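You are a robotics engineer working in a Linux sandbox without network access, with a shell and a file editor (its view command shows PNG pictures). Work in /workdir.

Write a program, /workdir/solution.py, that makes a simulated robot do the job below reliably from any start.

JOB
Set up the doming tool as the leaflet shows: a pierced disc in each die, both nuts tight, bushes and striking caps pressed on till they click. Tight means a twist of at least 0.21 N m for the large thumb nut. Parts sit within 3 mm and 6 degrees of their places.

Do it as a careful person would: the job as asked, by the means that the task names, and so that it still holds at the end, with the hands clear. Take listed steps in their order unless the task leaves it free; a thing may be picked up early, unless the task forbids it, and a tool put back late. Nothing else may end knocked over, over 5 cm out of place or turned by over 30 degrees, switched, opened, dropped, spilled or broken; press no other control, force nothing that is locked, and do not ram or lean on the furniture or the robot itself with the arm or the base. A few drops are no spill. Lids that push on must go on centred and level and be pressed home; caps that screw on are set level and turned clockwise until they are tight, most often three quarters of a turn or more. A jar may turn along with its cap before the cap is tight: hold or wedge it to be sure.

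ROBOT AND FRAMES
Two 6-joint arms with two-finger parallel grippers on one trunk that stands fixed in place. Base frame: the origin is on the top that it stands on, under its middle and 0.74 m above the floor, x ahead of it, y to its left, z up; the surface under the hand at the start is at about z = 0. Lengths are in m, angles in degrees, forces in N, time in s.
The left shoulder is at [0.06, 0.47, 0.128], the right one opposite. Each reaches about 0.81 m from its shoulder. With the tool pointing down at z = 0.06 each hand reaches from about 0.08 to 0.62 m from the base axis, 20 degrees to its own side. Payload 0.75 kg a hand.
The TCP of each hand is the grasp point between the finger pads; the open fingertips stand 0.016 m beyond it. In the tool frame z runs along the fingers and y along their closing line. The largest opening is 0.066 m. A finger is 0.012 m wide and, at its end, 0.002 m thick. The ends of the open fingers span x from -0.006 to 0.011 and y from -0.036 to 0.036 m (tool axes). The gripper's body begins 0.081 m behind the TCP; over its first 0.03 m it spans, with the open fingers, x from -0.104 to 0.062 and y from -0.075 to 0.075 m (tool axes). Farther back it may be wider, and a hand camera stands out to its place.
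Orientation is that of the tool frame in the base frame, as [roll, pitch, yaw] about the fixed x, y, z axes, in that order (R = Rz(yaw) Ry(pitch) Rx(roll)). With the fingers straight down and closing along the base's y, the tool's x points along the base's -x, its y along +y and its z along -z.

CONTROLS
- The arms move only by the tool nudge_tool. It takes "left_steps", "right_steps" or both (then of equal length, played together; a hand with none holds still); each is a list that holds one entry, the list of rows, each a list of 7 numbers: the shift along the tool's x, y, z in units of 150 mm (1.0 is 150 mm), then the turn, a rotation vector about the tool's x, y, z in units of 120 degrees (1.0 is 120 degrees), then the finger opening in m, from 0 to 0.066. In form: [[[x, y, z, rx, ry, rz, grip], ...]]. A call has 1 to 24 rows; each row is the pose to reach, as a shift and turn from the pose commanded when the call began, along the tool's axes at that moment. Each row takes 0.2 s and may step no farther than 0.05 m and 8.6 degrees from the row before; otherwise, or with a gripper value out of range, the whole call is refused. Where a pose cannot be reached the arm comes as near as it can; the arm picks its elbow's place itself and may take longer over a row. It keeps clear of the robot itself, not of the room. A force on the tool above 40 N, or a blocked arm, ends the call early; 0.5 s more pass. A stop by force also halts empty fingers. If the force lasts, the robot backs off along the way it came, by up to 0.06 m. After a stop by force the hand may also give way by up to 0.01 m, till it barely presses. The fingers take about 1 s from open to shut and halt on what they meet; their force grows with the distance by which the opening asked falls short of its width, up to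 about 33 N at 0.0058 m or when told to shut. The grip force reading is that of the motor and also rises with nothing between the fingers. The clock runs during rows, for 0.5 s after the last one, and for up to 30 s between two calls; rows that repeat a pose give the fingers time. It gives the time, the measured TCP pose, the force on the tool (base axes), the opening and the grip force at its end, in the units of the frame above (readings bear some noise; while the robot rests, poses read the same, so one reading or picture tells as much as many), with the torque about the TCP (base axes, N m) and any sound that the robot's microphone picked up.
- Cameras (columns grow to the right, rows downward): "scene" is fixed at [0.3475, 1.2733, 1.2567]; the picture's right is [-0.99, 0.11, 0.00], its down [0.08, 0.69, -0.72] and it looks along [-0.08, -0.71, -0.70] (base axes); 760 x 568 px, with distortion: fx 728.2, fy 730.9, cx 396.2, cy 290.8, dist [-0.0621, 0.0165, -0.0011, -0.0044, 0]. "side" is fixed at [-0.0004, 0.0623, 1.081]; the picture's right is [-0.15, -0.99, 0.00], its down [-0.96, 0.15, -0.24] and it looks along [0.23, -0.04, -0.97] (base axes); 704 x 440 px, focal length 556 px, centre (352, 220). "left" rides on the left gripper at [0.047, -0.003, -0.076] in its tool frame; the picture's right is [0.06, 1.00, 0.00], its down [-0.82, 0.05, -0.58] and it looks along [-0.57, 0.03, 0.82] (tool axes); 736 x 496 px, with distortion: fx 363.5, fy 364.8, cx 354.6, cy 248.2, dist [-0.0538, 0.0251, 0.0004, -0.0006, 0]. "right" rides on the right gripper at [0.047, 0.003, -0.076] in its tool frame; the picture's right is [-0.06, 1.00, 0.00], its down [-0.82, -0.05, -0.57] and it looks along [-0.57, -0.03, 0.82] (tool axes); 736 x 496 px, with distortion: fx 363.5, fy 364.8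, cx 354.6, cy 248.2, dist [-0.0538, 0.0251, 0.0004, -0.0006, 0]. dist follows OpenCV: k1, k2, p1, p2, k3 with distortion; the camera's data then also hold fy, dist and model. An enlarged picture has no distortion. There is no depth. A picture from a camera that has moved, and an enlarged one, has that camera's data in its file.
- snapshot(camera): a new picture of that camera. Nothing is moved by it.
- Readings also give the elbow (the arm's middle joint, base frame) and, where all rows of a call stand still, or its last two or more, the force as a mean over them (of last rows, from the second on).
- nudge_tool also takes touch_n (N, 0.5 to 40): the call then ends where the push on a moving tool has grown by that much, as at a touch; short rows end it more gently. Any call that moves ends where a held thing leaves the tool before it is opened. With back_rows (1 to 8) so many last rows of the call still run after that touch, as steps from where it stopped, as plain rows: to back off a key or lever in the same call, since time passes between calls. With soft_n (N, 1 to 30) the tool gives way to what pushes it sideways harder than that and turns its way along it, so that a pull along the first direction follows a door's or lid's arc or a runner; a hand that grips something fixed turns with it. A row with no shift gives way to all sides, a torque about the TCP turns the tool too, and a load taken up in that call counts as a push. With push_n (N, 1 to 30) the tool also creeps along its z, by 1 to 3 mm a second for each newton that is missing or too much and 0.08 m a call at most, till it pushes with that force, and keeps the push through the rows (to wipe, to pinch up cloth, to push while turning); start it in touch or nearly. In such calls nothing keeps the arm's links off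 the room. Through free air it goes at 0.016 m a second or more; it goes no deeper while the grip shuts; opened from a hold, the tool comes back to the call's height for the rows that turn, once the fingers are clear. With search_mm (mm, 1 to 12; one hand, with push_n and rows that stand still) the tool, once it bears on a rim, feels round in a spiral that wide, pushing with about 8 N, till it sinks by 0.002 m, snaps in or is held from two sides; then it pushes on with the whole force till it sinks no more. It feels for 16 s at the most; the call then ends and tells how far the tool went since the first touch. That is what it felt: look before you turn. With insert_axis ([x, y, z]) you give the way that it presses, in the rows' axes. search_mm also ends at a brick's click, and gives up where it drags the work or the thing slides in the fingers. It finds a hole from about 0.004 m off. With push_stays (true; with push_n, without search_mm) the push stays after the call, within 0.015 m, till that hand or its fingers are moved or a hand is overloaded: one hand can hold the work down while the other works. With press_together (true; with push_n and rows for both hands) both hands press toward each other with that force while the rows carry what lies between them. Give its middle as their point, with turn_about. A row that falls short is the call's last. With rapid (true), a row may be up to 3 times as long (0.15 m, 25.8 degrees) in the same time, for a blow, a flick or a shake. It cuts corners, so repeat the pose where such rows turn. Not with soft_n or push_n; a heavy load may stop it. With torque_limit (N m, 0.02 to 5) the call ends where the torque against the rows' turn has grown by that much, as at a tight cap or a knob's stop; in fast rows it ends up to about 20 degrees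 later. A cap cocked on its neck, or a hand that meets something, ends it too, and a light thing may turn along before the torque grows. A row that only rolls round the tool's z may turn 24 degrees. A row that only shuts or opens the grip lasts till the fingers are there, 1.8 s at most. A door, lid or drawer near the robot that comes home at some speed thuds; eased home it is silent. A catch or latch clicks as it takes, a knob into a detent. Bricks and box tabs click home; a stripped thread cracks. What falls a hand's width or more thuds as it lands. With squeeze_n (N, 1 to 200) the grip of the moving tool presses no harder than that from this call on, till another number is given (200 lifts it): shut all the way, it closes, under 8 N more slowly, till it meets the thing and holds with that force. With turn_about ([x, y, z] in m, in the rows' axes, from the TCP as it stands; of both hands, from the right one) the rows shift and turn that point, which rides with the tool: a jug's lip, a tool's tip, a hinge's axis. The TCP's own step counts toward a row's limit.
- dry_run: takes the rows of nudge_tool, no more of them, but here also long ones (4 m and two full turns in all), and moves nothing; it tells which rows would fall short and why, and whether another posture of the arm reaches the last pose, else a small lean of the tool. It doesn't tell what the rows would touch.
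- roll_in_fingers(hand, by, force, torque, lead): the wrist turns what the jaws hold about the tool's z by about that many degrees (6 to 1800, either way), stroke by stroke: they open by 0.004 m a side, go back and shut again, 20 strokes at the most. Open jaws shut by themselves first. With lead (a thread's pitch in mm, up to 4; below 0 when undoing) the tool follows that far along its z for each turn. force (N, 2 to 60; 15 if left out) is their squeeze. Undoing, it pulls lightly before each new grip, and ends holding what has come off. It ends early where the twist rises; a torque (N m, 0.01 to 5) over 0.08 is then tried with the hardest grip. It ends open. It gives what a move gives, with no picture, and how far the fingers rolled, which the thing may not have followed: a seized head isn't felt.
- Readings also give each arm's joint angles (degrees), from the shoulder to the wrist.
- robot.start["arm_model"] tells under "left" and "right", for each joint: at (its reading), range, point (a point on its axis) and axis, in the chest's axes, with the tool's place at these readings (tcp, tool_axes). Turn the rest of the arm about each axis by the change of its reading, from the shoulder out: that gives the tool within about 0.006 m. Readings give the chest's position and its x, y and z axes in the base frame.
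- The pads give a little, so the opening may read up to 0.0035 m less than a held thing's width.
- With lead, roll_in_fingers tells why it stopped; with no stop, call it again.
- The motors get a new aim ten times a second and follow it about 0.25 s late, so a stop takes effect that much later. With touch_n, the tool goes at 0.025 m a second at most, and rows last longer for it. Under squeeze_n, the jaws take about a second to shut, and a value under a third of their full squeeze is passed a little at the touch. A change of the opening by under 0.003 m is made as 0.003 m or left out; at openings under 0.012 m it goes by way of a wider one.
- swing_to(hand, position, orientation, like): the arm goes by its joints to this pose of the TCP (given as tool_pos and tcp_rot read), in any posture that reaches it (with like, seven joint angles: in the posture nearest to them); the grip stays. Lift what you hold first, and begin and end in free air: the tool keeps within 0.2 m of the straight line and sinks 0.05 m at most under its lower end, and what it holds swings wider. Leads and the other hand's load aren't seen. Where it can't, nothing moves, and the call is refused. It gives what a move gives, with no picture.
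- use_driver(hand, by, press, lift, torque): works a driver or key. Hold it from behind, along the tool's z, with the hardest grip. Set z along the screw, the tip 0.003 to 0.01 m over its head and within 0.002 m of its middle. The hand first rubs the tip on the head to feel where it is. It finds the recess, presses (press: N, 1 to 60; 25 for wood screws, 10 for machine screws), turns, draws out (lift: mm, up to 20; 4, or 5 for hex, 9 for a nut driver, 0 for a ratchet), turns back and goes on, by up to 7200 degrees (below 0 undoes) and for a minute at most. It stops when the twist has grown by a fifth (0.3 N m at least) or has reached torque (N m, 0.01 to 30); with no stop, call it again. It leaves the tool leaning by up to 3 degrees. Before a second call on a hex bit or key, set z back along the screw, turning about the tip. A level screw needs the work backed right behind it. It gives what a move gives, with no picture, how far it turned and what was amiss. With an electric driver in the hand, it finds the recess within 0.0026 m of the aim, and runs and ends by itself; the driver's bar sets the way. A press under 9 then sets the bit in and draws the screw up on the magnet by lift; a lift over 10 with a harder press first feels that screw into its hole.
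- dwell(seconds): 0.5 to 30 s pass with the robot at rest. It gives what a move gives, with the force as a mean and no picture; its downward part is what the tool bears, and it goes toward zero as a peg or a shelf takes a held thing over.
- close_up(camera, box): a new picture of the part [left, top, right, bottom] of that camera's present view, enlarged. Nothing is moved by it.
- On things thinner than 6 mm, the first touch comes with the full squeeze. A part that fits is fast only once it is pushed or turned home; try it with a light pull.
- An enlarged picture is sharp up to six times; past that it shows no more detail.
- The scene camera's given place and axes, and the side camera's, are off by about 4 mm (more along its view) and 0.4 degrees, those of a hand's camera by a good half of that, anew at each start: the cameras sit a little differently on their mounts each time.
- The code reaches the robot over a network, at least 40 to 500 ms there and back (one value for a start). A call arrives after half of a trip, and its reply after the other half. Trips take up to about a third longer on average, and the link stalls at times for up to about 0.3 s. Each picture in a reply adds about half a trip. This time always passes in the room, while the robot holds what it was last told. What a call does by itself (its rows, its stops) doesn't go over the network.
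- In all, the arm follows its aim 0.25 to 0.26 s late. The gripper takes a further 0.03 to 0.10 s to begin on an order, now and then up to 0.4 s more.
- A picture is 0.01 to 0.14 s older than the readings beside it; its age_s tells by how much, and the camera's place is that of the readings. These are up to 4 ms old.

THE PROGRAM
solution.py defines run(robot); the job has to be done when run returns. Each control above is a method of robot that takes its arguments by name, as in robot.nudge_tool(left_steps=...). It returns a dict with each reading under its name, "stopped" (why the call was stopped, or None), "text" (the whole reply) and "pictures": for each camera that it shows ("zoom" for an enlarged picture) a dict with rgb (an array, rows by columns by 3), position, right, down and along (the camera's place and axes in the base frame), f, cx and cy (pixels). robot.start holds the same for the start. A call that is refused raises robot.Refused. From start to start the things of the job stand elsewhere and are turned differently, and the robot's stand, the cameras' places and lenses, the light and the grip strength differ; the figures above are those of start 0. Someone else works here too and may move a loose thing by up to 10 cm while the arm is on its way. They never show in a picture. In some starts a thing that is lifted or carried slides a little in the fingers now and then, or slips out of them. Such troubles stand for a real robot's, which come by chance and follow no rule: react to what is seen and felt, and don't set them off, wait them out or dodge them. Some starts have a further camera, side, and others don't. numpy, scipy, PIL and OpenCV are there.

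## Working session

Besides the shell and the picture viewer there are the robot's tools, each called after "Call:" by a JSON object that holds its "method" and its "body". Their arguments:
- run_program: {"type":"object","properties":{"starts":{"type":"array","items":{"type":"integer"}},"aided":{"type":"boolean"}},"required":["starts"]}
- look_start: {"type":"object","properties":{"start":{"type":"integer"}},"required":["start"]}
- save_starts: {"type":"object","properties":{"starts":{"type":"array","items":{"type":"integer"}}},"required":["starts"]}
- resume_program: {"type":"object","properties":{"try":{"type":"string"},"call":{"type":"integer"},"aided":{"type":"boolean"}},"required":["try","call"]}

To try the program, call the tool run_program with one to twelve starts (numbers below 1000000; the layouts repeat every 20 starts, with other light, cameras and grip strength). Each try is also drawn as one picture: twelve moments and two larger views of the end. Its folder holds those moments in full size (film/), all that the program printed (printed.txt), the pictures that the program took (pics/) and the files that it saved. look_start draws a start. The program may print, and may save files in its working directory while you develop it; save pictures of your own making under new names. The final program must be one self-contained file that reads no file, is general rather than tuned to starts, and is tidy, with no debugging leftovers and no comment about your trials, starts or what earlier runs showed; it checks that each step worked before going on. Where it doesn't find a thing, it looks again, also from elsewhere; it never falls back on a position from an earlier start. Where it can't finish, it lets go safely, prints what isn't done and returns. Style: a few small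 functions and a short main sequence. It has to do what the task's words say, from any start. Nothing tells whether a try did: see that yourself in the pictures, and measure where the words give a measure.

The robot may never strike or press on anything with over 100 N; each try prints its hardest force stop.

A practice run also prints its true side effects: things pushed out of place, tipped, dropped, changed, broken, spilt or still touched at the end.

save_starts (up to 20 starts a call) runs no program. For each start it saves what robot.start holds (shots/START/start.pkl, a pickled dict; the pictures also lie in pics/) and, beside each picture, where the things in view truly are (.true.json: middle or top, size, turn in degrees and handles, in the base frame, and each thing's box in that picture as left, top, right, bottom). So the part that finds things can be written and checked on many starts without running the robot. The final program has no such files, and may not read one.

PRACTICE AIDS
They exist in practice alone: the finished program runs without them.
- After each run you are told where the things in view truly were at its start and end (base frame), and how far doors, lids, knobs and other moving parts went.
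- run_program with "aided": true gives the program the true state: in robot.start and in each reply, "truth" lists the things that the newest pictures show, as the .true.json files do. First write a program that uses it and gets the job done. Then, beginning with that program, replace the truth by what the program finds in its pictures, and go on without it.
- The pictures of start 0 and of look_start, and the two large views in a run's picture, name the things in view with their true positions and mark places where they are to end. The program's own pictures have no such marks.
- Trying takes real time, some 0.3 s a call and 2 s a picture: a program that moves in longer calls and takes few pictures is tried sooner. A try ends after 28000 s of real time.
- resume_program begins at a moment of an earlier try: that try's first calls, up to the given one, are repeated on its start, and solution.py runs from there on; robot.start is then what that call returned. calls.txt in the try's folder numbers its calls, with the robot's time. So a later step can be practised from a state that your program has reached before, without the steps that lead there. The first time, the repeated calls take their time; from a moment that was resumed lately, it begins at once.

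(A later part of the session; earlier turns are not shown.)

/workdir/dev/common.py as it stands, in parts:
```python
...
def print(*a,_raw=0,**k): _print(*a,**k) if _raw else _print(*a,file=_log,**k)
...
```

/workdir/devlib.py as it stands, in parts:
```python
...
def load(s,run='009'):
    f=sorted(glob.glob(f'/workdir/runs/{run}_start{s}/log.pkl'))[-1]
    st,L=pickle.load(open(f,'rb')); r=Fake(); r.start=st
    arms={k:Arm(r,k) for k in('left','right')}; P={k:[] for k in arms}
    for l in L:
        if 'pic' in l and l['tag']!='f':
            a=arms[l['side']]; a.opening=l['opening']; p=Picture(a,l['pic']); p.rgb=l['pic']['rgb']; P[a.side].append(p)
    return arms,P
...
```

```bash
cd /workdir && grep -n -E "cap" runs/032_start3/log.txt | cut -c1-260 | head -40; echo; grep -E " cap |HEARD|press" runs/032_start13/log.txt | cut -c1-330; cat m2.py
```

```text
1:  34   61s l  found pla[305,-502,26]0.86 sle[183,27,31]1.44 sle[340,-12,11]T92:1.33 bus[284,-421,20]1.45 bus[257,-288,17]T21:1.42 cap[173,-343,15]T26:1.41 cap[219,-418,18]1.30 nut[189,134,17]1.28 nut[193,178,16]1.21 die[382,206,22]1.44 die[385,116,22]1.42 pu
263: 701 1098s r  leg cap [219.0 -417.9 17.5] lean 2 tool 2 pitch 0 cost 0.0 
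264: 704 1104s r cap check [-2.7 -0.3 0.1][-1.1 0.0 0.0] 1.23
265: 707 1108s r cap grip open 36.2 [3.7 3.3 19.1]
266: 711 1115s r cap hand [0.3 -0.1 0.2][0.1 0.7 -0.0] 1.29 1.29 
268: 713 1116s r cap hand [-0.4 0.3 -0.1][0.1 0.1 -0.0] 1.27 1.28 
273: 723 1127s r cap seat [0.1 0.6 0.4][0.2 -1.8 -0.1] 1.23
274: 726 1130s r cap check [0.3 0.6 0.4][-0.6 -1.5 0.1] 1.26
276:== checkpoint 733 cap 07:36:22
277: 733 1138s r  leg cap [172.5 -343.3 15.4] lean 26 tool 6 pitch 20 cost 0.5 
278: 736 1144s r cap check [-2.8 0.3 1.3][-0.1 -0.2 -0.3] 1.18
279:cap: something is in the fingers' way
280: 757 1174s r  found cap[170,-344,15]T25:1.38 
281: 757 1174s r  leg cap [170.0 -343.6 15.4] lean 25 tool 5 pitch 20 cost 0.5 
282: 760 1182s r cap check [-0.0 0.6 0.1][-0.2 0.0 -0.3] 1.15
283:cap: something is in the fingers' way
284: 781 1212s r  found cap[170,-343,15]T25:1.37 
285: 781 1212s r  leg cap [169.9 -343.4 15.0] lean 25 tool 5 pitch 20 cost 0.5 
286: 784 1219s r cap check [-0.1 0.4 1.5][-0.2 -0.1 -0.2] 1.20
287:cap: something is in the fingers' way
288: 805 1249s r  found cap[170,-344,15]T24:1.38 
289: 805 1249s r  leg cap [170.0 -343.7 14.9] lean 24 tool 5 pitch 20 cost 0.5 
290: 808 1256s r cap check [-0.2 0.6 1.0][-0.2 -0.2 0.1] 1.18
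291:cap: something is in the fingers' way
292: 829 1286s r  found cap[170,-344,15]T25:1.39 
293: 829 1286s r  leg cap [169.9 -343.7 15.0] lean 25 tool 5 pitch 20 cost 0.5 
294: 832 1293s r cap check [-0.2 0.9 1.1][-0.2 -0.2 -0.1] 1.15
295:cap: something is in the fingers' way
296: 853 1323s r  found cap[170,-344,15]T24:1.39 
297: 853 1323s r  leg cap [169.6 -343.6 15.1] lean 24 tool 4 pitch 20 cost 0.5 
298: 856 1330s r cap check [0.0 0.5 1.1][-0.2 -0.2 -0.1] 1.21
299:cap: something is in the fingers' way
300: 877 1360s r  found cap[170,-344,15]T25:1.38 
301: 877 1360s r  leg cap [169.9 -343.7 15.1] lean 25 tool 5 pitch 20 cost 0.5 
302: 880 1368s r cap check [0.7 1.1 -0.3][-0.1 0.0 -0.1] 1.17
303:cap: something is in the fingers' way
304: 901 1397s r  found cap[170,-344,15]T25:1.36 
305: 901 1397s r  leg cap [169.9 -343.6 14.9] lean 25 tool 5 pitch 20 cost 0.5 
306: 904 1405s r cap check [-0.1 0.2 1.4][-0.1 -0.1 -0.2] 1.18
307:cap: something is in the fingers' way

 603 1158s r  press  [0.9 0.8 0.6]9 44.6
 604 1159s r  press  [0.9 0.9 0.5]13 44.6
 605 1161s r  press  [0.8 0.8 0.4]13 44.6
 606 1163s r  press  [0.9 0.8 0.3]19 44.6
 607 1164s r  press  [0.9 0.8 0.1]23 44.6
   HEARD 608 snap
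 608 1166s r  press  [0.5 0.3 -0.7]23 44.6
 637 1210s r  press  [0.7 -0.1 0.4]11 43.7
 638 1212s r  press  [0.6 -0.2 0.2]13 43.7
 639 1213s r  press  [0.6 -0.2 0.1]16 43.7
 640 1215s r  press  [0.5 -0.1 -0.0]20 43.7
   HEARD 641 snap
 641 1217s r  press  [0.3 -0.5 -0.2]20 43.5
 686 1287s r  leg cap [257.5 -340.3 16.7] lean 1 tool 1 pitch 0 cost 0.0 
 689 1293s r cap check [-0.8 0.1 -0.6][0.9 -0.7 -0.2] 1.13
 692 1299s r cap grip open 36.2 [2.2 1.2 17.9]
 696 1306s r cap hand [-1.4 -0.4 -0.0][0.1 -0.0 0.0] 1.15 1.12 
 698 1308s r cap hand [0.3 -0.2 0.1][-0.0 0.1 0.0] 1.14 1.14 
   HEARD 704 snap
 706 1319s r cap seat [0.8 -0.0 0.0][0.3 -2.4 0.1] 1.15
 709 1323s r cap check [0.7 -0.0 -0.0][0.0 -1.4 0.0] 1.20
 713 1329s r  press  [1.6 1.2 4.7]14 12.4
== checkpoint 714 cap 07:37:53
 714 1331s r  leg cap [241.8 -415.7 16.8] lean 3 tool 3 pitch 0 cost 0.0 
 717 1337s r cap check [0.1 0.3 0.8][0.2 -1.4 -0.0] 1.08
 720 1342s r cap grip open 36.2 [4.4 0.7 18.7]
 724 1349s r cap hand [0.1 -0.8 2.2][-0.1 0.9 0.0] 0.76 1.17 SLID
 726 1351s r cap hand [-0.0 0.3 -0.2][0.0 0.3 -0.0] 1.20 1.19 
   HEARD 733 snap
 735 1363s r cap seat [0.0 0.6 -0.2][1.4 -0.4 0.0] 1.13
 738 1367s r cap check [0.5 0.9 -0.3][0.0 -1.2 0.1] 1.20
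 744 1376s r  press  [0.7 1.3 4.4]17 12.4
== checkpoint 745 cap 07:38:48
import sys,glob,cv2,numpy as np
# m2.py run:call ... : montage of overlays across runs
F=[]
for a in sys.argv[1:]:
    if ':' in a:
        run,ns=a.split(':'); run=glob.glob(f'/workdir/runs/{run}')[0]
        for n in ns.split(','): F+=glob.glob(f'{run}/o{int(n):04d}_*.jpg')[:1]
w=int(([a[2:] for a in sys.argv if a.startswith('-w')] or [500])[0]); cols=int(([a[2:] for a in sys.argv if a.startswith('-c')] or [3])[0]); z='-f' not in sys.argv
O=[]
for f in F:
    o=cv2.imread(f)
    if z: o=o[:640,256:1216]
    o=cv2.resize(o,(w,w*2//3),interpolation=cv2.INTER_AREA); cv2.putText(o,f.split('/')[-2][-7:]+' '+f.split('/')[-1][1:-4],(5,16),0,0.5,(0,255,255),1,cv2.LINE_AA); O.append(o)
while len(O)%cols: O.append(np.zeros_like(O[0]))
cv2.imwrite('/workdir/v/a.png',np.vstack([np.hstack(O[i:i+cols]) for i in range(0,len(O),cols)])); print(len(F))
```

```bash
cd /workdir && sed -n 1,400p runs/032_start2/log.txt | awk '$1>=150 && $1<=300 || /disc:/' | cut -c1-260; ls runs/032_start2 | head -20
```

```text
 158  313s r bolster assembly [1.2 -0.1 -0.2][0.0 -0.0 0.1] 0.58
 158  313s r disc seat [-0.8 -3.0 0.6][-3.9 2.8 0.0] 2.82
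 158  313s r disc seat [-0.8 -3.1 0.8][-4.2 2.7 -0.1] 2.62
 161  320s r bolster assembly [-0.7 -0.7 0.4][0.0 0.0 0.1] 0.75
 171  340s r bolster assembly [-0.8 0.9 0.1][-0.0 -0.0 -0.1] 0.73
 185  369s r bolster assembly [1.3 -0.1 -0.5][0.0 -0.0 -0.0] 0.52
 185  369s r disc seat [-0.9 -2.8 0.6][-3.7 2.6 -0.0] 2.41
 185  369s r disc seat [-0.4 -3.2 1.4][-4.5 5.7 0.3] 1.41
 188  376s r bolster assembly [-0.3 -0.5 0.5][-0.0 0.0 0.0] 0.76
 200  394s r bolster assembly [-0.7 0.9 -0.1][-0.0 -0.0 -0.0] 0.71
disc: it doesn't sit in its seat
 226  433s r bolster assembly [1.0 -0.4 -0.3][0.0 0.0 0.0] 0.77
 226  433s r  found pla[327,-449,25]0.81 sle[283,185,29]1.46 sle[309,86,29]1.40 bus[335,-364,20]1.43 bus[342,-279,20]1.40 cap[257,-271,17]1.44 cap[238,-367,17]1.42 nut[227,105,16]1.26 nut[238,210,16]1.24 pun[430,-287,47]1.45 pun[422,-372,47]1.43 was[278,252,21
 226  433s r  leg disc [245.0 -125.5 47.6] lean 7 tool 7 pitch 0 cost 0.1 
 229  441s r disc check [-0.1 2.2 -0.9][3.7 -2.8 -0.2] 2.45
 233  449s r disc grip open 54.1 [1.7 2.2 13.6]
disc: the fingers missed it
 249  475s r bolster assembly [-0.1 0.1 -0.1][-0.0 0.0 0.0] 0.76
 249  475s r  found pla[327,-449,25]0.81 sle[283,185,29]1.46 sle[309,86,29]1.40 bus[335,-364,20]1.43 bus[342,-279,20]1.40 cap[257,-271,17]1.44 cap[238,-367,17]1.42 nut[227,105,16]1.26 nut[238,210,16]1.24 pun[430,-287,47]1.45 pun[422,-372,47]1.43 was[278,252,21
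disc: no part was found that the fingers can take
 268  514s l bolster assembly [0.3 0.3 0.1][-0.0 -0.0 -0.1] 0.77
 268  514s l  found pla[327,-449,25]0.81 sle[283,185,29]1.46 sle[309,86,29]1.40 bus[335,-364,20]1.43 bus[342,-279,20]1.40 cap[257,-271,17]1.44 cap[238,-367,17]1.42 nut[227,105,16]1.26 nut[238,210,16]1.24 pun[430,-287,47]1.45 pun[422,-372,47]1.43 was[278,252,21
 277  539s r bolster assembly [-1.1 -1.1 0.0][0.0 -0.0 0.0] 0.50
 277  539s r disc seat [0.8 -0.3 -0.4][0.2 0.5 0.0] 2.72
 277  539s l  leg sleeve [308.6 86.3 29.5] lean 1 tool 9 pitch 10 cost 0.5 
 282  552s l sleeve check [-0.4 -0.4 1.9][-1.6 0.1 -0.1] 1.27
 285  556s l sleeve grip open 22.4 [0.5 -3.0 35.5]
 289  562s l sleeve hand [0.1 0.1 0.5][-0.2 -1.0 0.0] 1.25 1.27 
 289  562s l bolster assembly [1.2 1.1 0.1][-0.0 0.0 0.1] 0.64
 291  564s l sleeve hand [-0.1 0.0 -0.0][-0.1 -0.0 0.0] 1.23 1.23 
 291  564s l bolster assembly [0.0 -0.1 -0.1][-0.0 0.0 0.0] 0.65
calls.txt
ck0034.pkl
ck0056.pkl
ck0076.pkl
ck0095.pkl
ck0277.pkl
ck0311.pkl
ck0336.pkl
ck0365.pkl
ck0387.pkl
ck0411.pkl
ck0526.pkl
ck0631.pkl
ck0666.pkl
ck0697.pkl
ck0721.pkl
ck0746.pkl
ck0779.pkl
ck0815.pkl
film
```

```bash
cd /workdir && ls runs/032_start13 | grep -v -E "^(o|s|ck)[0-9]"; awk '$1>=660 || /HEARD 7/' runs/032_start13/log.txt | grep -E "lowered|HEARD 7" | cut -c1-400; sed -n '/^69[6-9] /p;/^70[0-9] /p;/^71[0-4] /p' runs/032_start13/moves.txt | cut -c1-200; cat > tq.py <<'E'
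import pickle,glob,sys,numpy as np
run,pat=sys.argv[1:3]; lo,hi=(int(a) for a in sys.argv[3:5]) if len(sys.argv)>3 else (0,9999)
for f in sorted(glob.glob(f'/workdir/runs/{run}/s[0-9]*.pkl')):
    n=int(f[-8:-4])
    if lo<=n<=hi:
        st=pickle.load(open(f,'rb')); T=st['truth']
        if '-raw' in sys.argv: print(T); break
        T=T if isinstance(T,list) else T.get('things',T)
        print(n,[(t.get('name'),{k:v for k,v in t.items() if k not in('name','box','size')}) for t in T if pat in t.get('name','')])
E
python3 tq.py 032_start13 cap 698 745 -raw | cut -c1-900
```

```text
calls.txt
film
film.png
log.txt
moves.txt
pics
printed.txt
solution.py
 682 1283s r  lowered  [-0.6 0.1 37.2]-2 [-0.9 0.1 33.2]-1 [0.2 -1.3 28.0]-1 [-0.3 1.4 14.7]0 [0.9 0.5 1.7]1 [0.4 0.7 0.2]0 35.4
 702 1314s r  lowered  [0.2 0.2 9.4]4 [0.7 -0.1 5.6]3 [0.5 -0.6 1.6]4 [1.1 0.1 -0.2]6 36.2
   HEARD 704 snap
 731 1359s r  lowered  [-0.0 -0.5 9.1]2 [-0.8 0.4 5.0]4 [-0.8 0.1 1.1]4 [-0.5 0.6 0.3]8 36.2
   HEARD 733 snap
697 3 [0.3451, -0.1184, 0.144] [178.8, 1.6, -124.2] [7.6, 10.7, 1.1] [50.4, 18.5, 0.0, 81.1, 1.4, 79.0, -5.8] 0.0362
699 3 [0.3459, -0.1186, 0.1387] [178.8, 1.9, -124.1] [0.6, 1.9, 3.8] [50.3, 18.6, 0.0, 82.0, 1.4, 77.7, -6.0] 0.0362
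700 3 [0.3464, -0.1189, 0.1349] [178.8, 1.9, -124.1] [0.7, 1.7, 3.0] [50.2, 18.7, 0.0, 82.5, 1.4, 77.0, -6.1] 0.0362
701 3 [0.3463, -0.1194, 0.1309] [178.8, 1.9, -124.1] [0.8, 1.3, 4.5] [50.2, 18.8, 0.0, 83.2, 1.4, 76.3, -6.1] 0.0362
702 2 [0.3469, -0.1187, 0.1291] [178.8, 2.0, -124.1] [0.7, 1.5, 6.3] [50.2, 19.0, 0.0, 83.2, 1.4, 76.0, -6.1] 0.0362
703 2 [0.3468, -0.1188, 0.129] [178.8, 1.9, -124.1] [-0.8, -0.2, 4.4] [50.2, 19.0, 0.0, 83.2, 1.4, 76.0, -6.1] 0.0362
704 1 [0.3473, -0.1183, 0.129] [178.9, 2.2, -124.3] [1.4, 1.1, 4.8] [50.2, 19.0, 0.0, 83.3, 1.4, 75.7, -6.0] 0.0483
705 5 [0.3475, -0.1199, 0.1746] [178.8, 2.0, -124.2] [-1.1, 1.4, -5.2] [50.0, 17.6, 0.0, 76.6, 1.4, 83.9, -6.0] 0.0483
707 5 [0.3457, -0.1203, 0.1653] [179.2, 1.5, -122.5] [1.7, 0.1, 4.0] [50.3, 17.8, 0.0, 78.1, 1.0, 82.8, -7.4] 0.0124
708 2 [0.3439, -0.1203, 0.1649] [179.2, 1.6, -122.5] [7.4, 7.9, 2.7] [50.5, 17.5, 0.0, 78.5, 1.0, 82.6, -7.2] 0.0124
710 3 [0.3489, -0.1158, 0.1522] [179.2, 1.4, -122.6] [-8.0, -9.3, -2.1] [50.3, 19.3, 0.0, 78.3, 1.0, 81.2, -7.2] 0.0124
711 3 [0.35, -0.1155, 0.1467] [179.2, 1.9, -122.5] [1.2, 4.3, 6.6] [50.3, 19.4, 0.0, 79.2, 1.0, 79.7, -7.4] 0.0124
712 2 [0.3495, -0.116, 0.1466] [179.2, 1.7, -122.6] [0.0, 0.6, 6.0] [50.3, 19.4, 0.0, 79.2, 1.0, 79.9, -7.3] 0.0124
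713 3 [0.3507, -0.1147, 0.1469] [179.3, 2.5, -122.6] [2.9, 4.6, 14.0] [50.3, 19.1, 0.0, 79.7, 1.0, 79.0, -7.3] 0.0124
714 4 [0.3516, -0.1145, 0.1851] [179.2, 2.1, -122.6] [-1.3, 1.7, -5.8] [50.2, 18.8, 0.0, 72.8, 1.0, 86.5, -7.3] 0.0124
[{'name': 'die bolster', 'centre': [0.319, -0.143, 0.046], 'size': [0.24, 0.08, 0.091], 'yaw': 34.0, 'tilt': 0, 'foot_top_z': [0.0, 0.091]}, {'name': 'guide plate', 'centre': [0.319, -0.143, 0.065], 'size': [0.228, 0.058, 0.01], 'yaw': 34.0, 'tilt': 0, 'foot_top_z': [0.06, 0.07]}, {'name': 'cup die', 'centre': [0.289, -0.163, 0.033], 'size': [0.056, 0.056, 0.03], 'yaw': 118.0, 'tilt': 0, 'foot_top_z': [0.018, 0.048]}, {'name': 'pierced disc', 'centre': [0.289, -0.163, 0.046], 'size': [0.041, 0.041, 0.001], 'yaw': -71.0, 'tilt': 0, 'foot_top_z': [0.045, 0.047]}, {'name': 'post sleeve', 'centre': [0.238, -0.198, 0.039], 'size': [0.023, 0.024, 0.042], 'yaw': 89.0, 'tilt': 0, 'foot_top_z': [0.018, 0.06]}, {'name': 'thick washer', 'centre': [0.238, -0.198, 0.072], 'size': [0.023, 0.024, 0.004], 'yaw': -133.0, 'tilt': 0, 'foot_top_z': [0.07, 0.074]}, {'name': 'doming punch', 'centre': [0.348, 
```

```bash
cd /workdir && python3 tq.py 032_start13 cap 698 745 | cut -c1-420;  python3 tq.py 032_start13 punch 698 745 | cut -c1-420 | head -4; python3 tq.py 032_start1 cap 740 945 | cut -c1-420|tail -8;  grep -E "cap|press" runs/032_start1/log.txt | tail -22 | cut -c1-200
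```

```text
698 [('striking cap', {'centre': [0.347, -0.122, 0.134], 'yaw': -69.0, 'tilt': 0, 'foot_top_z': [0.125, 0.144]})]
706 [('striking cap', {'centre': [0.349, -0.123, 0.12], 'yaw': -70.0, 'tilt': 0, 'foot_top_z': [0.11, 0.129]})]
709 [('striking cap', {'centre': [0.349, -0.123, 0.12], 'yaw': -70.0, 'tilt': 0, 'foot_top_z': [0.11, 0.129]})]
717 [('striking cap', {'centre': [0.349, -0.123, 0.12], 'yaw': -70.0, 'tilt': 0, 'foot_top_z': [0.11, 0.129]})]
724 [('striking cap', {'centre': [0.349, -0.123, 0.12], 'yaw': -70.0, 'tilt': 0, 'foot_top_z': [0.11, 0.129]})]
726 [('striking cap', {'centre': [0.349, -0.123, 0.12], 'yaw': -70.0, 'tilt': 0, 'foot_top_z': [0.11, 0.129]})]
735 [('striking cap', {'centre': [0.349, -0.123, 0.12], 'yaw': -70.0, 'tilt': 0, 'foot_top_z': [0.11, 0.129]})]
738 [('striking cap', {'centre': [0.349, -0.123, 0.12], 'yaw': -70.0, 'tilt': 0, 'foot_top_z': [0.11, 0.129]})]
698 [('doming punch', {'centre': [0.348, -0.123, 0.082], 'yaw': -100.0, 'tilt': 0, 'foot_top_z': [0.047, 0.117]}), ('doming punch', {'centre': [0.289, -0.163, 0.082], 'yaw': -100.0, 'tilt': 0, 'foot_top_z': [0.047, 0.117]})]
706 [('doming punch', {'centre': [0.348, -0.123, 0.082], 'yaw': -100.0, 'tilt': 0, 'foot_top_z': [0.047, 0.117]}), ('doming punch', {'centre': [0.289, -0.163, 0.082], 'yaw': -100.0, 'tilt': 0, 'foot_top_z': [0.047, 0.117]})]
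709 [('doming punch', {'centre': [0.348, -0.123, 0.082], 'yaw': -100.0, 'tilt': 0, 'foot_top_z': [0.047, 0.117]}), ('doming punch', {'centre': [0.289, -0.163, 0.082], 'yaw': -100.0, 'tilt': 0, 'foot_top_z': [0.047, 0.117]})]
717 [('doming punch', {'centre': [0.348, -0.123, 0.082], 'yaw': -100.0, 'tilt': 0, 'foot_top_z': [0.047, 0.117]}), ('doming punch', {'centre': [0.289, -0.163, 0.082], 'yaw': -100.0, 'tilt': 0, 'foot_top_z': [0.047, 0.117]})]
745 [('striking cap', {'centre': [0.218, -0.251, 0.016], 'yaw': -40.0, 'tilt': 23, 'foot_top_z': [0.0, 0.032]})]
748 [('striking cap', {'centre': [0.218, -0.251, 0.016], 'yaw': -40.0, 'tilt': 23, 'foot_top_z': [0.0, 0.032]})]
756 [('striking cap', {'centre': [0.218, -0.251, 0.016], 'yaw': -40.0, 'tilt': 23, 'foot_top_z': [0.0, 0.032]})]
763 [('striking cap', {'centre': [0.318, -0.124, 0.142], 'yaw': -122.0, 'tilt': 2, 'foot_top_z': [0.131, 0.152]})]
765 [('striking cap', {'centre': [0.316, -0.127, 0.132], 'yaw': -122.0, 'tilt': 2, 'foot_top_z': [0.121, 0.142]})]
775 [('striking cap', {'centre': [0.319, -0.125, 0.12], 'yaw': -123.0, 'tilt': 0, 'foot_top_z': [0.11, 0.129]})]
778 [('striking cap', {'centre': [0.319, -0.125, 0.12], 'yaw': -123.0, 'tilt': 0, 'foot_top_z': [0.11, 0.129]})]
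 639 1161s r  press  [0.2 -0.1 -0.3]20 44.5
 640 1163s r  press  [0.1 -0.3 -0.8]24 44.9
 724 1277s r  leg cap [284.1 -373.2 16.6] lean 1 tool 1 pitch 0 cost 0.0 
 727 1283s r cap check [1.4 0.4 -0.9][-1.9 -0.5 0.1] 1.23
 730 1288s r cap grip open 37.1 [4.0 0.9 18.9]
 734 1295s r cap hand [-0.5 0.7 -0.5][-0.0 1.0 -0.0] 1.24 1.25 
 736 1297s r cap hand [0.6 -0.0 -0.1][-0.0 0.6 0.0] 1.25 1.25 
 745 1308s r cap seat [0.1 0.1 0.8][0.8 -0.3 0.0] 1.22
 748 1312s r cap check [0.1 0.2 0.2][-0.3 -0.7 0.0] 1.23
 752 1318s r  press  [2.3 1.4 4.1]13 12.0
== checkpoint 753 cap 07:38:52
 753 1319s r  leg cap [224.0 -252.7 15.2] lean 20 tool 10 pitch 10 cost 0.3 
 756 1327s r cap check [0.1 1.0 1.2][-2.0 -1.2 -0.6] 1.25
 759 1331s r cap grip open 36.7 [-7.2 5.4 17.6]
 763 1339s r cap hand [0.1 0.5 0.5][0.0 0.2 -0.0] 0.99 1.16 
 765 1341s r cap hand [-0.3 0.2 0.1][0.1 -0.4 -0.0] 1.12 1.12 
 775 1353s r cap seat [1.1 0.0 0.3][-0.1 0.4 -0.0] 1.13
 778 1357s r cap check [1.1 -0.4 -0.1][-0.6 -0.7 0.1] 1.27
 782 1363s r  press  [1.7 2.4 3.8]15 12.5
 783 1364s r  press  [1.5 1.7 3.8]15 12.5
 784 1366s r  press  [1.5 1.2 2.7]22 12.5
== checkpoint 785 cap 07:39:48
```

```bash
cd /workdir && for s in 1 2 3; do echo "== $s"; grep -E "HEARD|cap (leg|seat)|press|lowered" runs/032_start$s/log.txt | tail -16 | cut -c1-150; done; awk '$1>=126 && $1<=158' runs/032_start2/moves.txt | cut -c1-150;  python3 tq.py 032_start2 disc 90 280 | cut -c1-320
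```

```text
== 1
 640 1163s r  press  [0.1 -0.3 -0.8]24 44.9
 662 1194s r  lowered  [0.1 -0.6 37.3]-0 [-0.1 0.7 34.2]0 [-0.1 0.6 31.3]-0 [0.2 0.8 30.4]14 35.4
 673 1208s r  lowered  [0.1 -0.0 35.5]-6 [1.0 1.6 30.9]0 [1.3 2.7 29.4]13 [1.5 3.0 29.2]15 35.4
 684 1222s r  lowered  [-1.2 0.3 30.8]-6 [-0.6 0.1 29.7]14 [-0.9 0.1 28.9]17 35.4
 697 1238s r  lowered  [-0.5 0.0 35.9]-2 [-0.7 0.1 30.4]-1 [0.1 0.6 16.1]0 [0.6 0.5 2.5]-1 [0.3 1.0 -0.3]-0 35.4
 720 1273s r  lowered  [-0.1 -0.3 36.6]-2 [-0.3 -0.3 31.2]0 [-0.7 -0.4 16.9]1 [-0.5 -0.3 4.3]-0 [-0.3 -0.4 -0.4]1 35.4
 741 1304s r  lowered  [0.2 -0.1 8.1]0 [-0.7 1.0 4.1]3 [-1.1 0.2 0.7]-0 [-1.1 0.3 0.6]3 37.1
   HEARD 743 snap
 745 1308s r cap seat [0.1 0.1 0.8][0.8 -0.3 0.0] 1.22
 752 1318s r  press  [2.3 1.4 4.1]13 12.0
 771 1349s r  lowered  [-0.5 0.1 9.3]2 [0.9 -1.0 4.7]3 [-0.1 -0.1 1.5]5 [0.9 1.6 0.8]9 36.4
 775 1353s r cap seat [1.1 0.0 0.3][-0.1 0.4 -0.0] 1.13
 782 1363s r  press  [1.7 2.4 3.8]15 12.5
 783 1364s r  press  [1.5 1.7 3.8]15 12.5
   HEARD 784 snap
 784 1366s r  press  [1.5 1.2 2.7]22 12.5
== 2
 694 1243s r  press  [-0.3 0.3 0.0]15 44.2
 695 1244s r  press  [-0.2 0.3 -0.2]20 44.2
   HEARD 696 snap
 696 1246s r  press  [-0.6 -0.2 -0.7]23 44.2
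 717 1276s r  lowered  [0.0 -0.4 35.4]-2 [0.4 -0.1 32.2]-0 [0.2 0.0 28.5]-1 [0.2 -0.3 14.7]-1 [0.3 0.3 2.1]0 [0.5 0.5 0.1]0 35.4
 742 1310s r  lowered  [0.5 -0.8 35.4]-4 [-0.0 0.6 32.1]-1 [0.3 0.4 27.4]1 [0.3 0.1 14.3]-1 [0.3 0.8 1.9]-1 [0.6 0.3 0.5]-1 35.4
 765 1341s r  lowered  [-0.2 -0.2 6.2]2 [0.2 0.8 4.0]3 [0.1 0.5 1.0]4 [0.2 0.7 0.8]6 36.7
   HEARD 767 snap
 769 1345s r cap seat [0.3 0.9 1.1][0.7 -1.5 0.0] 1.25
 778 1356s r  press  [0.3 0.8 4.7]16 11.9
 800 1386s r  lowered  [-0.3 -0.7 8.0]1 [1.0 0.7 4.7]4 [0.9 0.8 1.7]4 [0.9 0.9 1.2]11 36.4
 804 1390s r cap seat [0.7 0.3 -0.1][-1.0 0.1 -0.0] 1.20
 812 1400s r  press  [0.6 1.0 4.4]15 12.2
 813 1401s r  press  [0.6 1.1 4.3]18 12.2
   HEARD 814 snap
 814 1403s r  press  [0.0 0.7 3.4]22 12.2
== 3
 621  995s r  press  [0.1 0.8 -0.2]21 44.2
   HEARD 622 snap
 622  996s r  press  [0.0 0.6 -0.8]18 44.0
 639 1019s r  lowered  [-0.2 -0.0 10.4]2 [-0.0 0.0 6.2]3 [0.1 0.3 1.9]2 [0.1 0.6 0.3]5 51.7
 649 1030s r  press  [0.9 0.2 0.3]11 43.7
 650 1031s r  press  [1.0 0.2 0.1]14 43.7
 651 1033s r  press  [1.1 0.1 0.0]15 43.7
 652 1034s r  press  [1.1 0.1 0.0]18 43.7
   HEARD 653 snap
 653 1036s r  press  [0.9 -0.4 -0.6]22 43.5
 672 1062s r  lowered  [-0.1 0.6 38.7]-0 [-0.5 0.1 35.4]-1 [-0.7 0.0 31.2]-0 [-0.8 -0.2 17.5]-0 [-0.6 0.1 3.4]-1 [-0.6 0.5 -0.4]2 35.2
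 697 1094s r  lowered  [0.1 0.2 36.9]-1 [-1.6 -0.1 32.8]-1 [-1.4 0.1 28.3]-0 [-0.8 -0.1 14.6]-0 [-0.5 0.2 1.2]-1 [-0.2 0.4 -0.3]2 35.2
 719 1123s r  lowered  [0.2 0.2 8.9]3 [0.4 -0.6 4.4]3 [-0.1 -0.4 0.9]4 [-0.0 -0.2 0.7]6 36.2
   HEARD 721 snap
 723 1127s r cap seat [0.1 0.6 0.4][0.2 -1.8 -0.1] 1.23
 732 1137s r  press  [1.6 0.2 4.5]16 12.5
126 14 [0.2427, -0.1169, 0.1254] [177.0, 1.3, -119.9] [4.6, 7.2, -0.4] [61.1, 9.2, 0.0, 98.2, 3.2, 71.3, -0.1] 0.0541
127 4 [0.2447, -0.1177, 0.0872] [177.4, 1.0, -119.5] [-0.9, 0.8, 3.8] [61.0, 11.9, 0.0, 102.2, 2.8, 64.9, -0.7] 0.0541
129 3 [0.2485, -0.1128, 0.0744] [177.6, 1.2, -119.6] [-3.3, -7.4, 0.8] [61.0, 13.9, 0.0, 102.0, 2.7, 62.9, -0.7] 0.0541
130 3 [0.2471, -0.114, 0.0674] [177.3, 1.2, -119.9] [0.2, 0.8, 3.4] [60.9, 14.2, 0.0, 103.1, 3.1, 61.6, -0.7] 0.0541
131 2 [0.2469, -0.1142, 0.0649] [177.3, 0.8, -119.9] [-3.6, -4.3, 0.7] [60.9, 14.5, 0.0, 103.1, 3.1, 61.5, -0.7] 0.0541
132 2 [0.2479, -0.1118, 0.0649] [177.2, 1.6, -120.0] [0.6, -0.1, 1.4] [60.9, 14.5, 0.0, 103.1, 3.2, 60.8, -0.7] 0.0541
133 2 [0.2474, -0.1132, 0.0647] [177.2, 1.2, -120.0] [-2.5, -1.0, 0.4] [60.9, 14.5, 0.0, 103.1, 3.2, 61.2, -0.7] 0.0541
134 2 [0.2477, -0.1128, 0.0644] [177.2, 1.3, -119.8] [-1.9, -0.7, 10.1] [60.9, 14.6, 0.0, 103.1, 3.2, 61.0, -0.9] 0.0541
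135 4 [0.2478, -0.1128, 0.0644] [177.3, 1.4, -119.8] [-0.9, -0.9, 9.3] [60.9, 14.5, 0.0, 103.2, 3.1, 60.9, -0.9] 0.0541
136 1 [0.2485, -0.1129, 0.0645] [177.4, 1.6, -119.9] [0.4, 2.6, 11.2] [60.9, 14.4, 0.0, 103.3, 3.0, 60.7, -0.7] 0.0507
137 1 [0.2497, -0.1139, 0.0646] [177.4, 1.6, -120.0] [1.4, 2.8, 10.7] [60.7, 14.4, 0.0, 103.3, 3.0, 60.7, -0.8] 0.0537
138 4 [0.2498, -0.1135, 0.105] [177.4, 1.7, -119.6] [0.3, 0.9, -5.8] [60.7, 11.3, 0.0, 99.4, 2.8, 67.6, -0.8] 0.0537
139 17 [0.2428, -0.1176, 0.1262] [178.9, -3.0, 150.3] [5.3, 9.1, 0.3] [61.0, 9.1, 0.0, 98.2, 3.2, 71.6, 89.7] 0.0537
140 4 [0.2456, -0.1176, 0.0883] [178.5, -2.4, 149.6] [-0.1, 0.8, 3.9] [61.0, 11.6, 0.0, 102.5, 2.7, 64.4, 90.3] 0.0537
142 3 [0.249, -0.1194, 0.0744] [178.5, -2.4, 149.6] [-0.6, 0.5, 4.3] [60.5, 12.8, 0.0, 103.7, 2.7, 62.1, 89.6] 0.0537
143 3 [0.2494, -0.1214, 0.0679] [178.6, -2.3, 149.6] [-0.4, 1.4, 3.6] [60.3, 13.1, 0.0, 104.6, 2.7, 60.9, 89.4] 0.0537
144 2 [0.2482, -0.1212, 0.0662] [178.8, -2.7, 149.4] [-1.8, -2.6, 1.8] [60.3, 13.3, 0.0, 104.7, 3.1, 60.8, 89.4] 0.0537
145 2 [0.2482, -0.1213, 0.0658] [178.9, -2.7, 149.4] [-3.0, -4.1, 0.6] [60.3, 13.3, 0.0, 104.7, 3.1, 60.9, 89.4] 0.0537
146 2 [0.2497, -0.1199, 0.0659] [178.3, -2.6, 149.4] [-1.9, -1.6, 2.4] [60.3, 13.4, 0.0, 104.7, 3.0, 60.3, 89.4] 0.0537
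147 2 [0.2501, -0.1195, 0.0649] [178.1, -2.9, 149.0] [0.6, 1.5, 11.0] [60.1, 13.4, 0.0, 104.9, 3.3, 59.8, 89.4] 0.0541
148 4 [0.2501, -0.1196, 0.065] [177.9, -2.9, 149.0] [-1.7, -0.7, 10.7] [60.1, 13.3, 0.0, 105.0, 3.3, 59.6, 89.4] 0.0537
149 1 [0.2486, -0.1221, 0.0648] [178.6, -2.9, 149.0] [-2.2, -2.0, 12.9] [60.1, 13.2, 0.0, 105.2, 3.4, 60.2, 89.4] 0.0476
150 1 [0.2501, -0.1198, 0.0651] [177.9, -2.9, 149.0] [-1.8, -2.8, 7.9] [60.1, 13.2, 0.0, 105.1, 3.4, 59.6, 89.4] 0.0541
151 4 [0.2503, -0.1192, 0.1048] [177.7, -2.8, 149.4] [-0.2, 1.0, -6.5] [60.1, 10.1, 0.0, 101.2, 3.1, 66.4, 89.5] 0.0544
152 24 [0.2448, -0.1158, 0.1276] [179.6, 3.2, -60.1] [-3.6, -7.3, -1.6] [61.0, 9.4, 0.0, 97.5, 3.1, 71.8, -59.9] 0.066
153 2 [0.2447, -0.1158, 0.1277] [179.6, 3.2, -60.0] [-4.0, -7.9, -0.9] [61.0, 9.4, 0.0, 97.4, 3.1, 71.9, -59.9] 0.066
154 5 [0.2446, -0.1166, 0.0799] [179.7, 3.0, -59.8] [0.5, 0.9, 3.7] [61.0, 12.5, 0.0, 102.9, 3.1, 63.4, -60.5] 0.066
156 23 [0.2438, -0.1155, 0.1272] [177.6, -1.8, -179.3] [-3.0, -6.8, -1.9] [61.2, 9.5, 0.0, 97.5, 2.9, 71.9, 59.6] 0.066
157 5 [0.2449, -0.1173, 0.0799] [177.7, -2.1, 179.3] [0.0, 0.7, 4.2] [60.8, 12.6, 0.0, 102.8, 3.3, 63.7, 60.1] 0.066
95 [('pierced disc', {'centre': [0.302, -0.073, 0.046], 'yaw': 72.0, 'tilt': 0, 'foot_top_z': [0.046, 0.047]}), ('pierced disc', {'centre': [0.346, 0.172, 0.024], 'yaw': -87.0, 'tilt': 0, 'foot_top_z': [0.023, 0.024]})]
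99 [('pierced disc', {'centre': [0.302, -0.073, 0.046], 'yaw': 72.0, 'tilt': 0, 'foot_top_z': [0.046, 0.047]}), ('pierced disc', {'centre': [0.346, 0.172, 0.024], 'yaw': -87.0, 'tilt': 0, 'foot_top_z': [0.023, 0.024]})]
106 [('pierced disc', {'centre': [0.302, -0.073, 0.046], 'yaw': 72.0, 'tilt': 0, 'foot_top_z': [0.046, 0.047]}), ('pierced disc', {'centre': [0.248, -0.121, 0.07], 'yaw': 13.0, 'tilt': 0, 'foot_top_z': [0.069, 0.071]})]
108 [('pierced disc', {'centre': [0.302, -0.073, 0.046], 'yaw': 72.0, 'tilt': 0, 'foot_top_z': [0.046, 0.047]}), ('pierced disc', {'centre': [0.247, -0.119, 0.055], 'yaw': 13.0, 'tilt': 1, 'foot_top_z': [0.054, 0.057]})]
116 [('pierced disc', {'centre': [0.302, -0.073, 0.046], 'yaw': 72.0, 'tilt': 0, 'foot_top_z': [0.046, 0.047]}), ('pierced disc', {'centre': [0.246, -0.124, 0.047], 'yaw': 13.0, 'tilt': 5, 'foot_top_z': [0.044, 0.05]})]
122 [('pierced disc', {'centre': [0.302, -0.073, 0.046], 'yaw': 72.0, 'tilt': 0, 'foot_top_z': [0.046, 0.047]}), ('pierced disc', {'centre': [0.246, -0.124, 0.047], 'yaw': 13.0, 'tilt': 5, 'foot_top_z': [0.044, 0.05]})]
125 [('pierced disc', {'centre': [0.302, -0.073, 0.046], 'yaw': 72.0, 'tilt': 0, 'foot_top_z': [0.046, 0.047]}), ('pierced disc', {'centre': [0.246, -0.124, 0.047], 'yaw': 13.0, 'tilt': 5, 'foot_top_z': [0.044, 0.05]})]
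128 [('pierced disc', {'centre': [0.302, -0.073, 0.046], 'yaw': 72.0, 'tilt': 0, 'foot_top_z': [0.046, 0.047]}), ('pierced disc', {'centre': [0.246, -0.124, 0.047], 'yaw': 13.0, 'tilt': 5, 'foot_top_z': [0.044, 0.05]})]
141 [('pierced disc', {'centre': [0.302, -0.073, 0.046], 'yaw': 72.0, 'tilt': 0, 'foot_top_z': [0.046, 0.047]}), ('pierced disc', {'centre': [0.246, -0.123, 0.047], 'yaw': 13.0, 'tilt': 5, 'foot_top_z': [0.044, 0.05]})]
155 [('pierced disc', {'centre': [0.302, -0.073, 0.046], 'yaw': 72.0, 'tilt': 0, 'foot_top_z': [0.046, 0.047]}), ('pierced disc', {'centre': [0.246, -0.124, 0.047], 'yaw': 13.0, 'tilt': 5, 'foot_top_z': [0.044, 0.051]})]
158 [('pierced disc', {'centre': [0.302, -0.073, 0.046], 'yaw': 72.0, 'tilt': 0, 'foot_top_z': [0.046, 0.047]}), ('pierced disc', {'centre': [0.246, -0.124, 0.047], 'yaw': 13.0, 'tilt': 5, 'foot_top_z': [0.044, 0.051]})]
161 [('pierced disc', {'centre': [0.302, -0.073, 0.046], 'yaw': 72.0, 'tilt': 0, 'foot_top_z': [0.046, 0.047]}), ('pierced disc', {'centre': [0.246, -0.124, 0.047], 'yaw': 13.0, 'tilt': 5, 'foot_top_z': [0.044, 0.051]})]
171 [('pierced disc', {'centre': [0.302, -0.073, 0.046], 'yaw': 72.0, 'tilt': 0, 'foot_top_z': [0.046, 0.047]}), ('pierced disc', {'centre': [0.245, -0.124, 0.047], 'yaw': 13.0, 'tilt': 5, 'foot_top_z': [0.044, 0.051]})]
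182 [('pierced disc', {'centre': [0.302, -0.073, 0.046], 'yaw': 72.0, 'tilt': 0, 'foot_top_z': [0.046, 0.047]}), ('pierced disc', {'centre': [0.246, -0.123, 0.047], 'yaw': 13.0, 'tilt': 5, 'foot_top_z': [0.044, 0.05]})]
185 [('pierced disc', {'centre': [0.302, -0.073, 0.046], 'yaw': 72.0, 'tilt': 0, 'foot_top_z': [0.046, 0.047]}), ('pierced disc', {'centre': [0.246, -0.123, 0.047], 'yaw': 13.0, 'tilt': 5, 'foot_top_z': [0.044, 0.05]})]
188 [('pierced disc', {'centre': [0.302, -0.073, 0.046], 'yaw': 72.0, 'tilt': 0, 'foot_top_z': [0.046, 0.047]}), ('pierced disc', {'centre': [0.246, -0.123, 0.047], 'yaw': 13.0, 'tilt': 5, 'foot_top_z': [0.044, 0.05]})]
200 [('pierced disc', {'centre': [0.302, -0.073, 0.046], 'yaw': 72.0, 'tilt': 0, 'foot_top_z': [0.046, 0.047]}), ('pierced disc', {'centre': [0.246, -0.123, 0.047], 'yaw': 13.0, 'tilt': 5, 'foot_top_z': [0.044, 0.051]})]
216 [('pierced disc', {'centre': [0.302, -0.073, 0.046], 'yaw': 72.0, 'tilt': 0, 'foot_top_z': [0.046, 0.047]}), ('pierced disc', {'centre': [0.246, -0.121, 0.046], 'yaw': 12.0, 'tilt': 0, 'foot_top_z': [0.046, 0.047]})]
218 [('pierced disc', {'centre': [0.302, -0.073, 0.046], 'yaw': 72.0, 'tilt': 0, 'foot_top_z': [0.046, 0.047]}), ('pierced disc', {'centre': [0.246, -0.121, 0.046], 'yaw': 12.0, 'tilt': 0, 'foot_top_z': [0.046, 0.047]})]
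220 [('pierced disc', {'centre': [0.302, -0.073, 0.046], 'yaw': 72.0, 'tilt': 0, 'foot_top_z': [0.046, 0.047]}), ('pierced disc', {'centre': [0.246, -0.121, 0.046], 'yaw': 12.0, 'tilt': 0, 'foot_top_z': [0.046, 0.047]})]
222 [('pierced disc', {'centre': [0.302, -0.073, 0.046], 'yaw': 72.0, 'tilt': 0, 'foot_top_z': [0.046, 0.047]}), ('pierced disc', {'centre': [0.246, -0.121, 0.046], 'yaw': 12.0, 'tilt': 0, 'foot_top_z': [0.046, 0.047]})]
224 [('pierced disc', {'centre': [0.302, -0.073, 0.046], 'yaw': 72.0, 'tilt': 0, 'foot_top_z': [0.046, 0.047]}), ('pierced disc', {'centre': [0.246, -0.121, 0.046], 'yaw': 12.0, 'tilt': 0, 'foot_top_z': [0.046, 0.047]})]
226 [('pierced disc', {'centre': [0.302, -0.073, 0.046], 'yaw': 72.0, 'tilt': 0, 'foot_top_z': [0.046, 0.047]}), ('pierced disc', {'centre': [0.246, -0.121, 0.046], 'yaw': 12.0, 'tilt': 0, 'foot_top_z': [0.046, 0.047]})]
229 [('pierced disc', {'centre': [0.302, -0.073, 0.046], 'yaw': 72.0, 'tilt': 0, 'foot_top_z': [0.046, 0.047]}), ('pierced disc', {'centre': [0.246, -0.121, 0.046], 'yaw': 12.0, 'tilt': 0, 'foot_top_z': [0.046, 0.047]})]
239 [('pierced disc', {'centre': [0.302, -0.073, 0.046], 'yaw': 72.0, 'tilt': 0, 'foot_top_z': [0.046, 0.047]}), ('pierced disc', {'centre': [0.246, -0.121, 0.046], 'yaw': 12.0, 'tilt': 0, 'foot_top_z': [0.046, 0.047]})]
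241 [('pierced disc', {'centre': [0.302, -0.073, 0.046], 'yaw': 72.0, 'tilt': 0, 'foot_top_z': [0.046, 0.047]}), ('pierced disc', {'centre': [0.246, -0.121, 0.046], 'yaw': 12.0, 'tilt': 0, 'foot_top_z': [0.046, 0.047]})]
243 [('pierced disc', {'centre': [0.302, -0.073, 0.046], 'yaw': 72.0, 'tilt': 0, 'foot_top_z': [0.046, 0.047]}), ('pierced disc', {'centre': [0.246, -0.121, 0.046], 'yaw': 12.0, 'tilt': 0, 'foot_top_z': [0.046, 0.047]})]
245 [('pierced disc', {'centre': [0.302, -0.073, 0.046], 'yaw': 72.0, 'tilt': 0, 'foot_top_z': [0.046, 0.047]}), ('pierced disc', {'centre': [0.246, -0.121, 0.046], 'yaw': 12.0, 'tilt': 0, 'foot_top_z': [0.046, 0.047]})]
247 [('pierced disc', {'centre': [0.302, -0.073, 0.046], 'yaw': 72.0, 'tilt': 0, 'foot_top_z': [0.046, 0.047]}), ('pierced disc', {'centre': [0.246, -0.121, 0.046], 'yaw': 12.0, 'tilt': 0, 'foot_top_z': [0.046, 0.047]})]
249 [('pierced disc', {'centre': [0.302, -0.073, 0.046], 'yaw': 72.0, 'tilt': 0, 'foot_top_z': [0.046, 0.047]}), ('pierced disc', {'centre': [0.246, -0.121, 0.046], 'yaw': 12.0, 'tilt': 0, 'foot_top_z': [0.046, 0.047]})]
258 [('pierced disc', {'centre': [0.302, -0.073, 0.046], 'yaw': 72.0, 'tilt': 0, 'foot_top_z': [0.046, 0.047]}), ('pierced disc', {'centre': [0.246, -0.121, 0.046], 'yaw': 12.0, 'tilt': 0, 'foot_top_z': [0.046, 0.047]})]
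260 [('pierced disc', {'centre': [0.302, -0.073, 0.046], 'yaw': 72.0, 'tilt': 0, 'foot_top_z': [0.046, 0.047]}), ('pierced disc', {'centre': [0.246, -0.121, 0.046], 'yaw': 12.0, 'tilt': 0, 'foot_top_z': [0.046, 0.047]})]
262 [('pierced disc', {'centre': [0.302, -0.073, 0.046], 'yaw': 72.0, 'tilt': 0, 'foot_top_z': [0.046, 0.047]}), ('pierced disc', {'centre': [0.246, -0.121, 0.046], 'yaw': 12.0, 'tilt': 0, 'foot_top_z': [0.046, 0.047]})]
264 [('pierced disc', {'centre': [0.302, -0.073, 0.046], 'yaw': 72.0, 'tilt': 0, 'foot_top_z': [0.046, 0.047]}), ('pierced disc', {'centre': [0.246, -0.121, 0.046], 'yaw': 12.0, 'tilt': 0, 'foot_top_z': [0.046, 0.047]})]
266 [('pierced disc', {'centre': [0.302, -0.073, 0.046], 'yaw': 72.0, 'tilt': 0, 'foot_top_z': [0.046, 0.047]}), ('pierced disc', {'centre': [0.246, -0.121, 0.046], 'yaw': 12.0, 'tilt': 0, 'foot_top_z': [0.046, 0.047]})]
268 [('pierced disc', {'centre': [0.302, -0.073, 0.046], 'yaw': 72.0, 'tilt': 0, 'foot_top_z': [0.046, 0.047]}), ('pierced disc', {'centre': [0.246, -0.121, 0.046], 'yaw': 12.0, 'tilt': 0, 'foot_top_z': [0.046, 0.047]})]
274 [('pierced disc', {'centre': [0.302, -0.073, 0.046], 'yaw': 72.0, 'tilt': 0, 'foot_top_z': [0.046, 0.047]}), ('pierced disc', {'centre': [0.246, -0.121, 0.046], 'yaw': 12.0, 'tilt': 0, 'foot_top_z': [0.046, 0.047]})]
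277 [('pierced disc', {'centre': [0.302, -0.073, 0.046], 'yaw': 72.0, 'tilt': 0, 'foot_top_z': [0.046, 0.047]}), ('pierced disc', {'centre': [0.246, -0.121, 0.046], 'yaw': 12.0, 'tilt': 0, 'foot_top_z': [0.046, 0.047]})]
```

```bash
cd /workdir && awk '$1>=733 && $1<=745' runs/032_start3/moves.txt | cut -c1-150; python3 tq.py 032_start3 cap 730 765 | cut -c1-320; python3 tq.py 032_start3 "" 736 736 | cut -c1-1320; python3 m2.py 032_start3:736,753,755 -c3 -w500 -f
```

```text
733 4 [0.2812, -0.114, 0.1824] [179.4, -2.2, -119.5] [1.0, 0.1, -5.3] [57.9, 13.5, 0.0, 81.1, 0.5, 87.7, -2.7] 0.0123
734 13 [0.1679, -0.3553, 0.1561] [-177.3, 4.6, -177.4] [2.5, 4.1, 3.3] [53.4, -39.2, 0.0, 137.4, -5.3, 81.0, 51.7] 0.0522
735 7 [0.1683, -0.3532, 0.0718] [-177.7, 4.6, -176.9] [0.2, 1.5, 4.3] [53.4, -32.1, 0.0, 150.6, -5.7, 60.6, 53.1] 0.0522
737 6 [0.1688, -0.3533, 0.0588] [-177.4, 4.8, -177.0] [3.2, -0.5, 4.0] [53.8, -30.1, 0.0, 152.3, -6.4, 57.0, 54.3] 0.0522
738 9 [0.1688, -0.3533, 0.0587] [-177.3, 4.8, -177.0] [2.3, -0.3, 3.9] [53.8, -30.1, 0.0, 152.3, -6.4, 57.0, 54.3] 0.0522
739 9 [0.1684, -0.3531, 0.0585] [-177.4, 4.8, -177.0] [1.9, -0.7, 3.4] [54.0, -30.1, 0.0, 152.3, -6.4, 57.0, 54.5] 0.0522
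740 9 [0.1682, -0.3531, 0.0583] [-177.4, 4.8, -177.0] [2.1, 0.2, 3.8] [54.0, -30.1, 0.0, 152.4, -6.4, 57.0, 54.6] 0.0522
741 9 [0.1681, -0.3532, 0.0582] [-177.3, 4.8, -177.0] [2.2, -0.3, 4.6] [54.0, -30.1, 0.0, 152.4, -6.4, 57.0, 54.6] 0.0522
742 2 [0.168, -0.3533, 0.0581] [-177.3, 4.8, -177.0] [0.8, -0.4, 2.9] [54.0, -30.1, 0.0, 152.4, -6.4, 57.0, 54.6] 0.0522
743 1 [0.1682, -0.3516, 0.0583] [-177.6, 4.9, -176.9] [0.1, 2.1, 3.1] [54.1, -30.0, 0.0, 152.4, -6.3, 56.6, 54.5] 0.0635
744 4 [0.1621, -0.3521, 0.1023] [-177.2, 4.7, -176.3] [1.7, -2.0, -5.0] [56.0, -36.1, 0.0, 146.5, -5.8, 69.2, 54.4] 0.0643
745 9 [0.1942, -0.3497, 0.2296] [-178.8, -11.8, -177.7] [-5.2, -1.6, -5.0] [35.8, -27.3, 0.0, 116.7, 5.6, 101.1, 33.9] 0.0643
736 [('striking cap', {'centre': [0.162, -0.345, 0.017], 'yaw': -147.0, 'tilt': 26, 'foot_top_z': [-0.003, 0.036]})]
747 [('striking cap', {'centre': [0.162, -0.345, 0.017], 'yaw': -147.0, 'tilt': 26, 'foot_top_z': [-0.003, 0.036]})]
749 [('striking cap', {'centre': [0.162, -0.345, 0.017], 'yaw': -147.0, 'tilt': 26, 'foot_top_z': [-0.003, 0.036]})]
751 [('striking cap', {'centre': [0.162, -0.345, 0.017], 'yaw': -147.0, 'tilt': 26, 'foot_top_z': [-0.003, 0.036]})]
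753 [('striking cap', {'centre': [0.162, -0.345, 0.017], 'yaw': -147.0, 'tilt': 26, 'foot_top_z': [-0.003, 0.036]})]
755 [('striking cap', {'centre': [0.162, -0.345, 0.017], 'yaw': -147.0, 'tilt': 26, 'foot_top_z': [-0.003, 0.036]})]
757 [('striking cap', {'centre': [0.162, -0.345, 0.017], 'yaw': -147.0, 'tilt': 26, 'foot_top_z': [-0.003, 0.036]})]
760 [('striking cap', {'centre': [0.162, -0.345, 0.017], 'yaw': -147.0, 'tilt': 26, 'foot_top_z': [-0.003, 0.036]})]
736 [('die bolster', {'centre': [0.239, -0.124, 0.046], 'yaw': -161.0, 'tilt': 0, 'foot_top_z': [0.0, 0.091]}), ('guide plate', {'centre': [0.239, -0.124, 0.065], 'yaw': 19.0, 'tilt': 0, 'foot_top_z': [0.06, 0.07]}), ('cup die', {'centre': [0.204, -0.135, 0.033], 'yaw': -66.0, 'tilt': 0, 'foot_top_z': [0.018, 0.048]}), ('pierced disc', {'centre': [0.205, -0.135, 0.046], 'yaw': -84.0, 'tilt': 0, 'foot_top_z': [0.045, 0.047]}), ('post sleeve', {'centre': [0.146, -0.156, 0.039], 'yaw': -100.0, 'tilt': 180, 'foot_top_z': [0.018, 0.06]}), ('thick washer', {'centre': [0.146, -0.155, 0.072], 'yaw': -106.0, 'tilt': 0, 'foot_top_z': [0.07, 0.074]}), ('doming punch', {'centre': [0.272, -0.112, 0.082], 'yaw': -87.0, 'tilt': 0, 'foot_top_z': [0.047, 0.117]}), ('cup die', {'centre': [0.272, -0.112, 0.033], 'yaw': 155.0, 'tilt': 0, 'foot_top_z': [0.018, 0.048]}), ('pierced disc', {'centre': [0.272, -0.112, 0.046], 'yaw': -115.0, 'tilt': 0, 'foot_top_z': [0.045, 0.047]}), ('post sleeve', {'centre': [0.331, -0.093, 0.039], 'yaw': 144.0, 'tilt': 0, 'foot_top_z': [0.018, 0.06]}), ('thick washer', {'centre': [0.331, -0.092, 0.072], 'yaw': -114.0, 'tilt': 0, 'foot_top_z': [0.07, 0.074]}), ('doming punch', {'centre': [0.205, -0.135, 0.082], 'yaw': -86.0, 'tilt': 0, 'foot_top_z': [0.047, 0.117]}), ('large thumb nut', {'c
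3
```

```bash
cd /workdir && grep -E "^ *73[5-8] " runs/032_start3/calls.txt | cut -c1-400; cat dev/full.py | head; ls dev; cat runs/032_start3/printed.txt | head
```

```text
735 1144.4 s nudge_tool
736 1144.5 s snapshot
737 1145.6 s nudge_tool
738 1146.4 s nudge_tool

common.py
e1.py
e2.py
e3.py
e4.py
e5.py
e6.py
e7.py
e8.py
full.py
resume.json
survey.py
```

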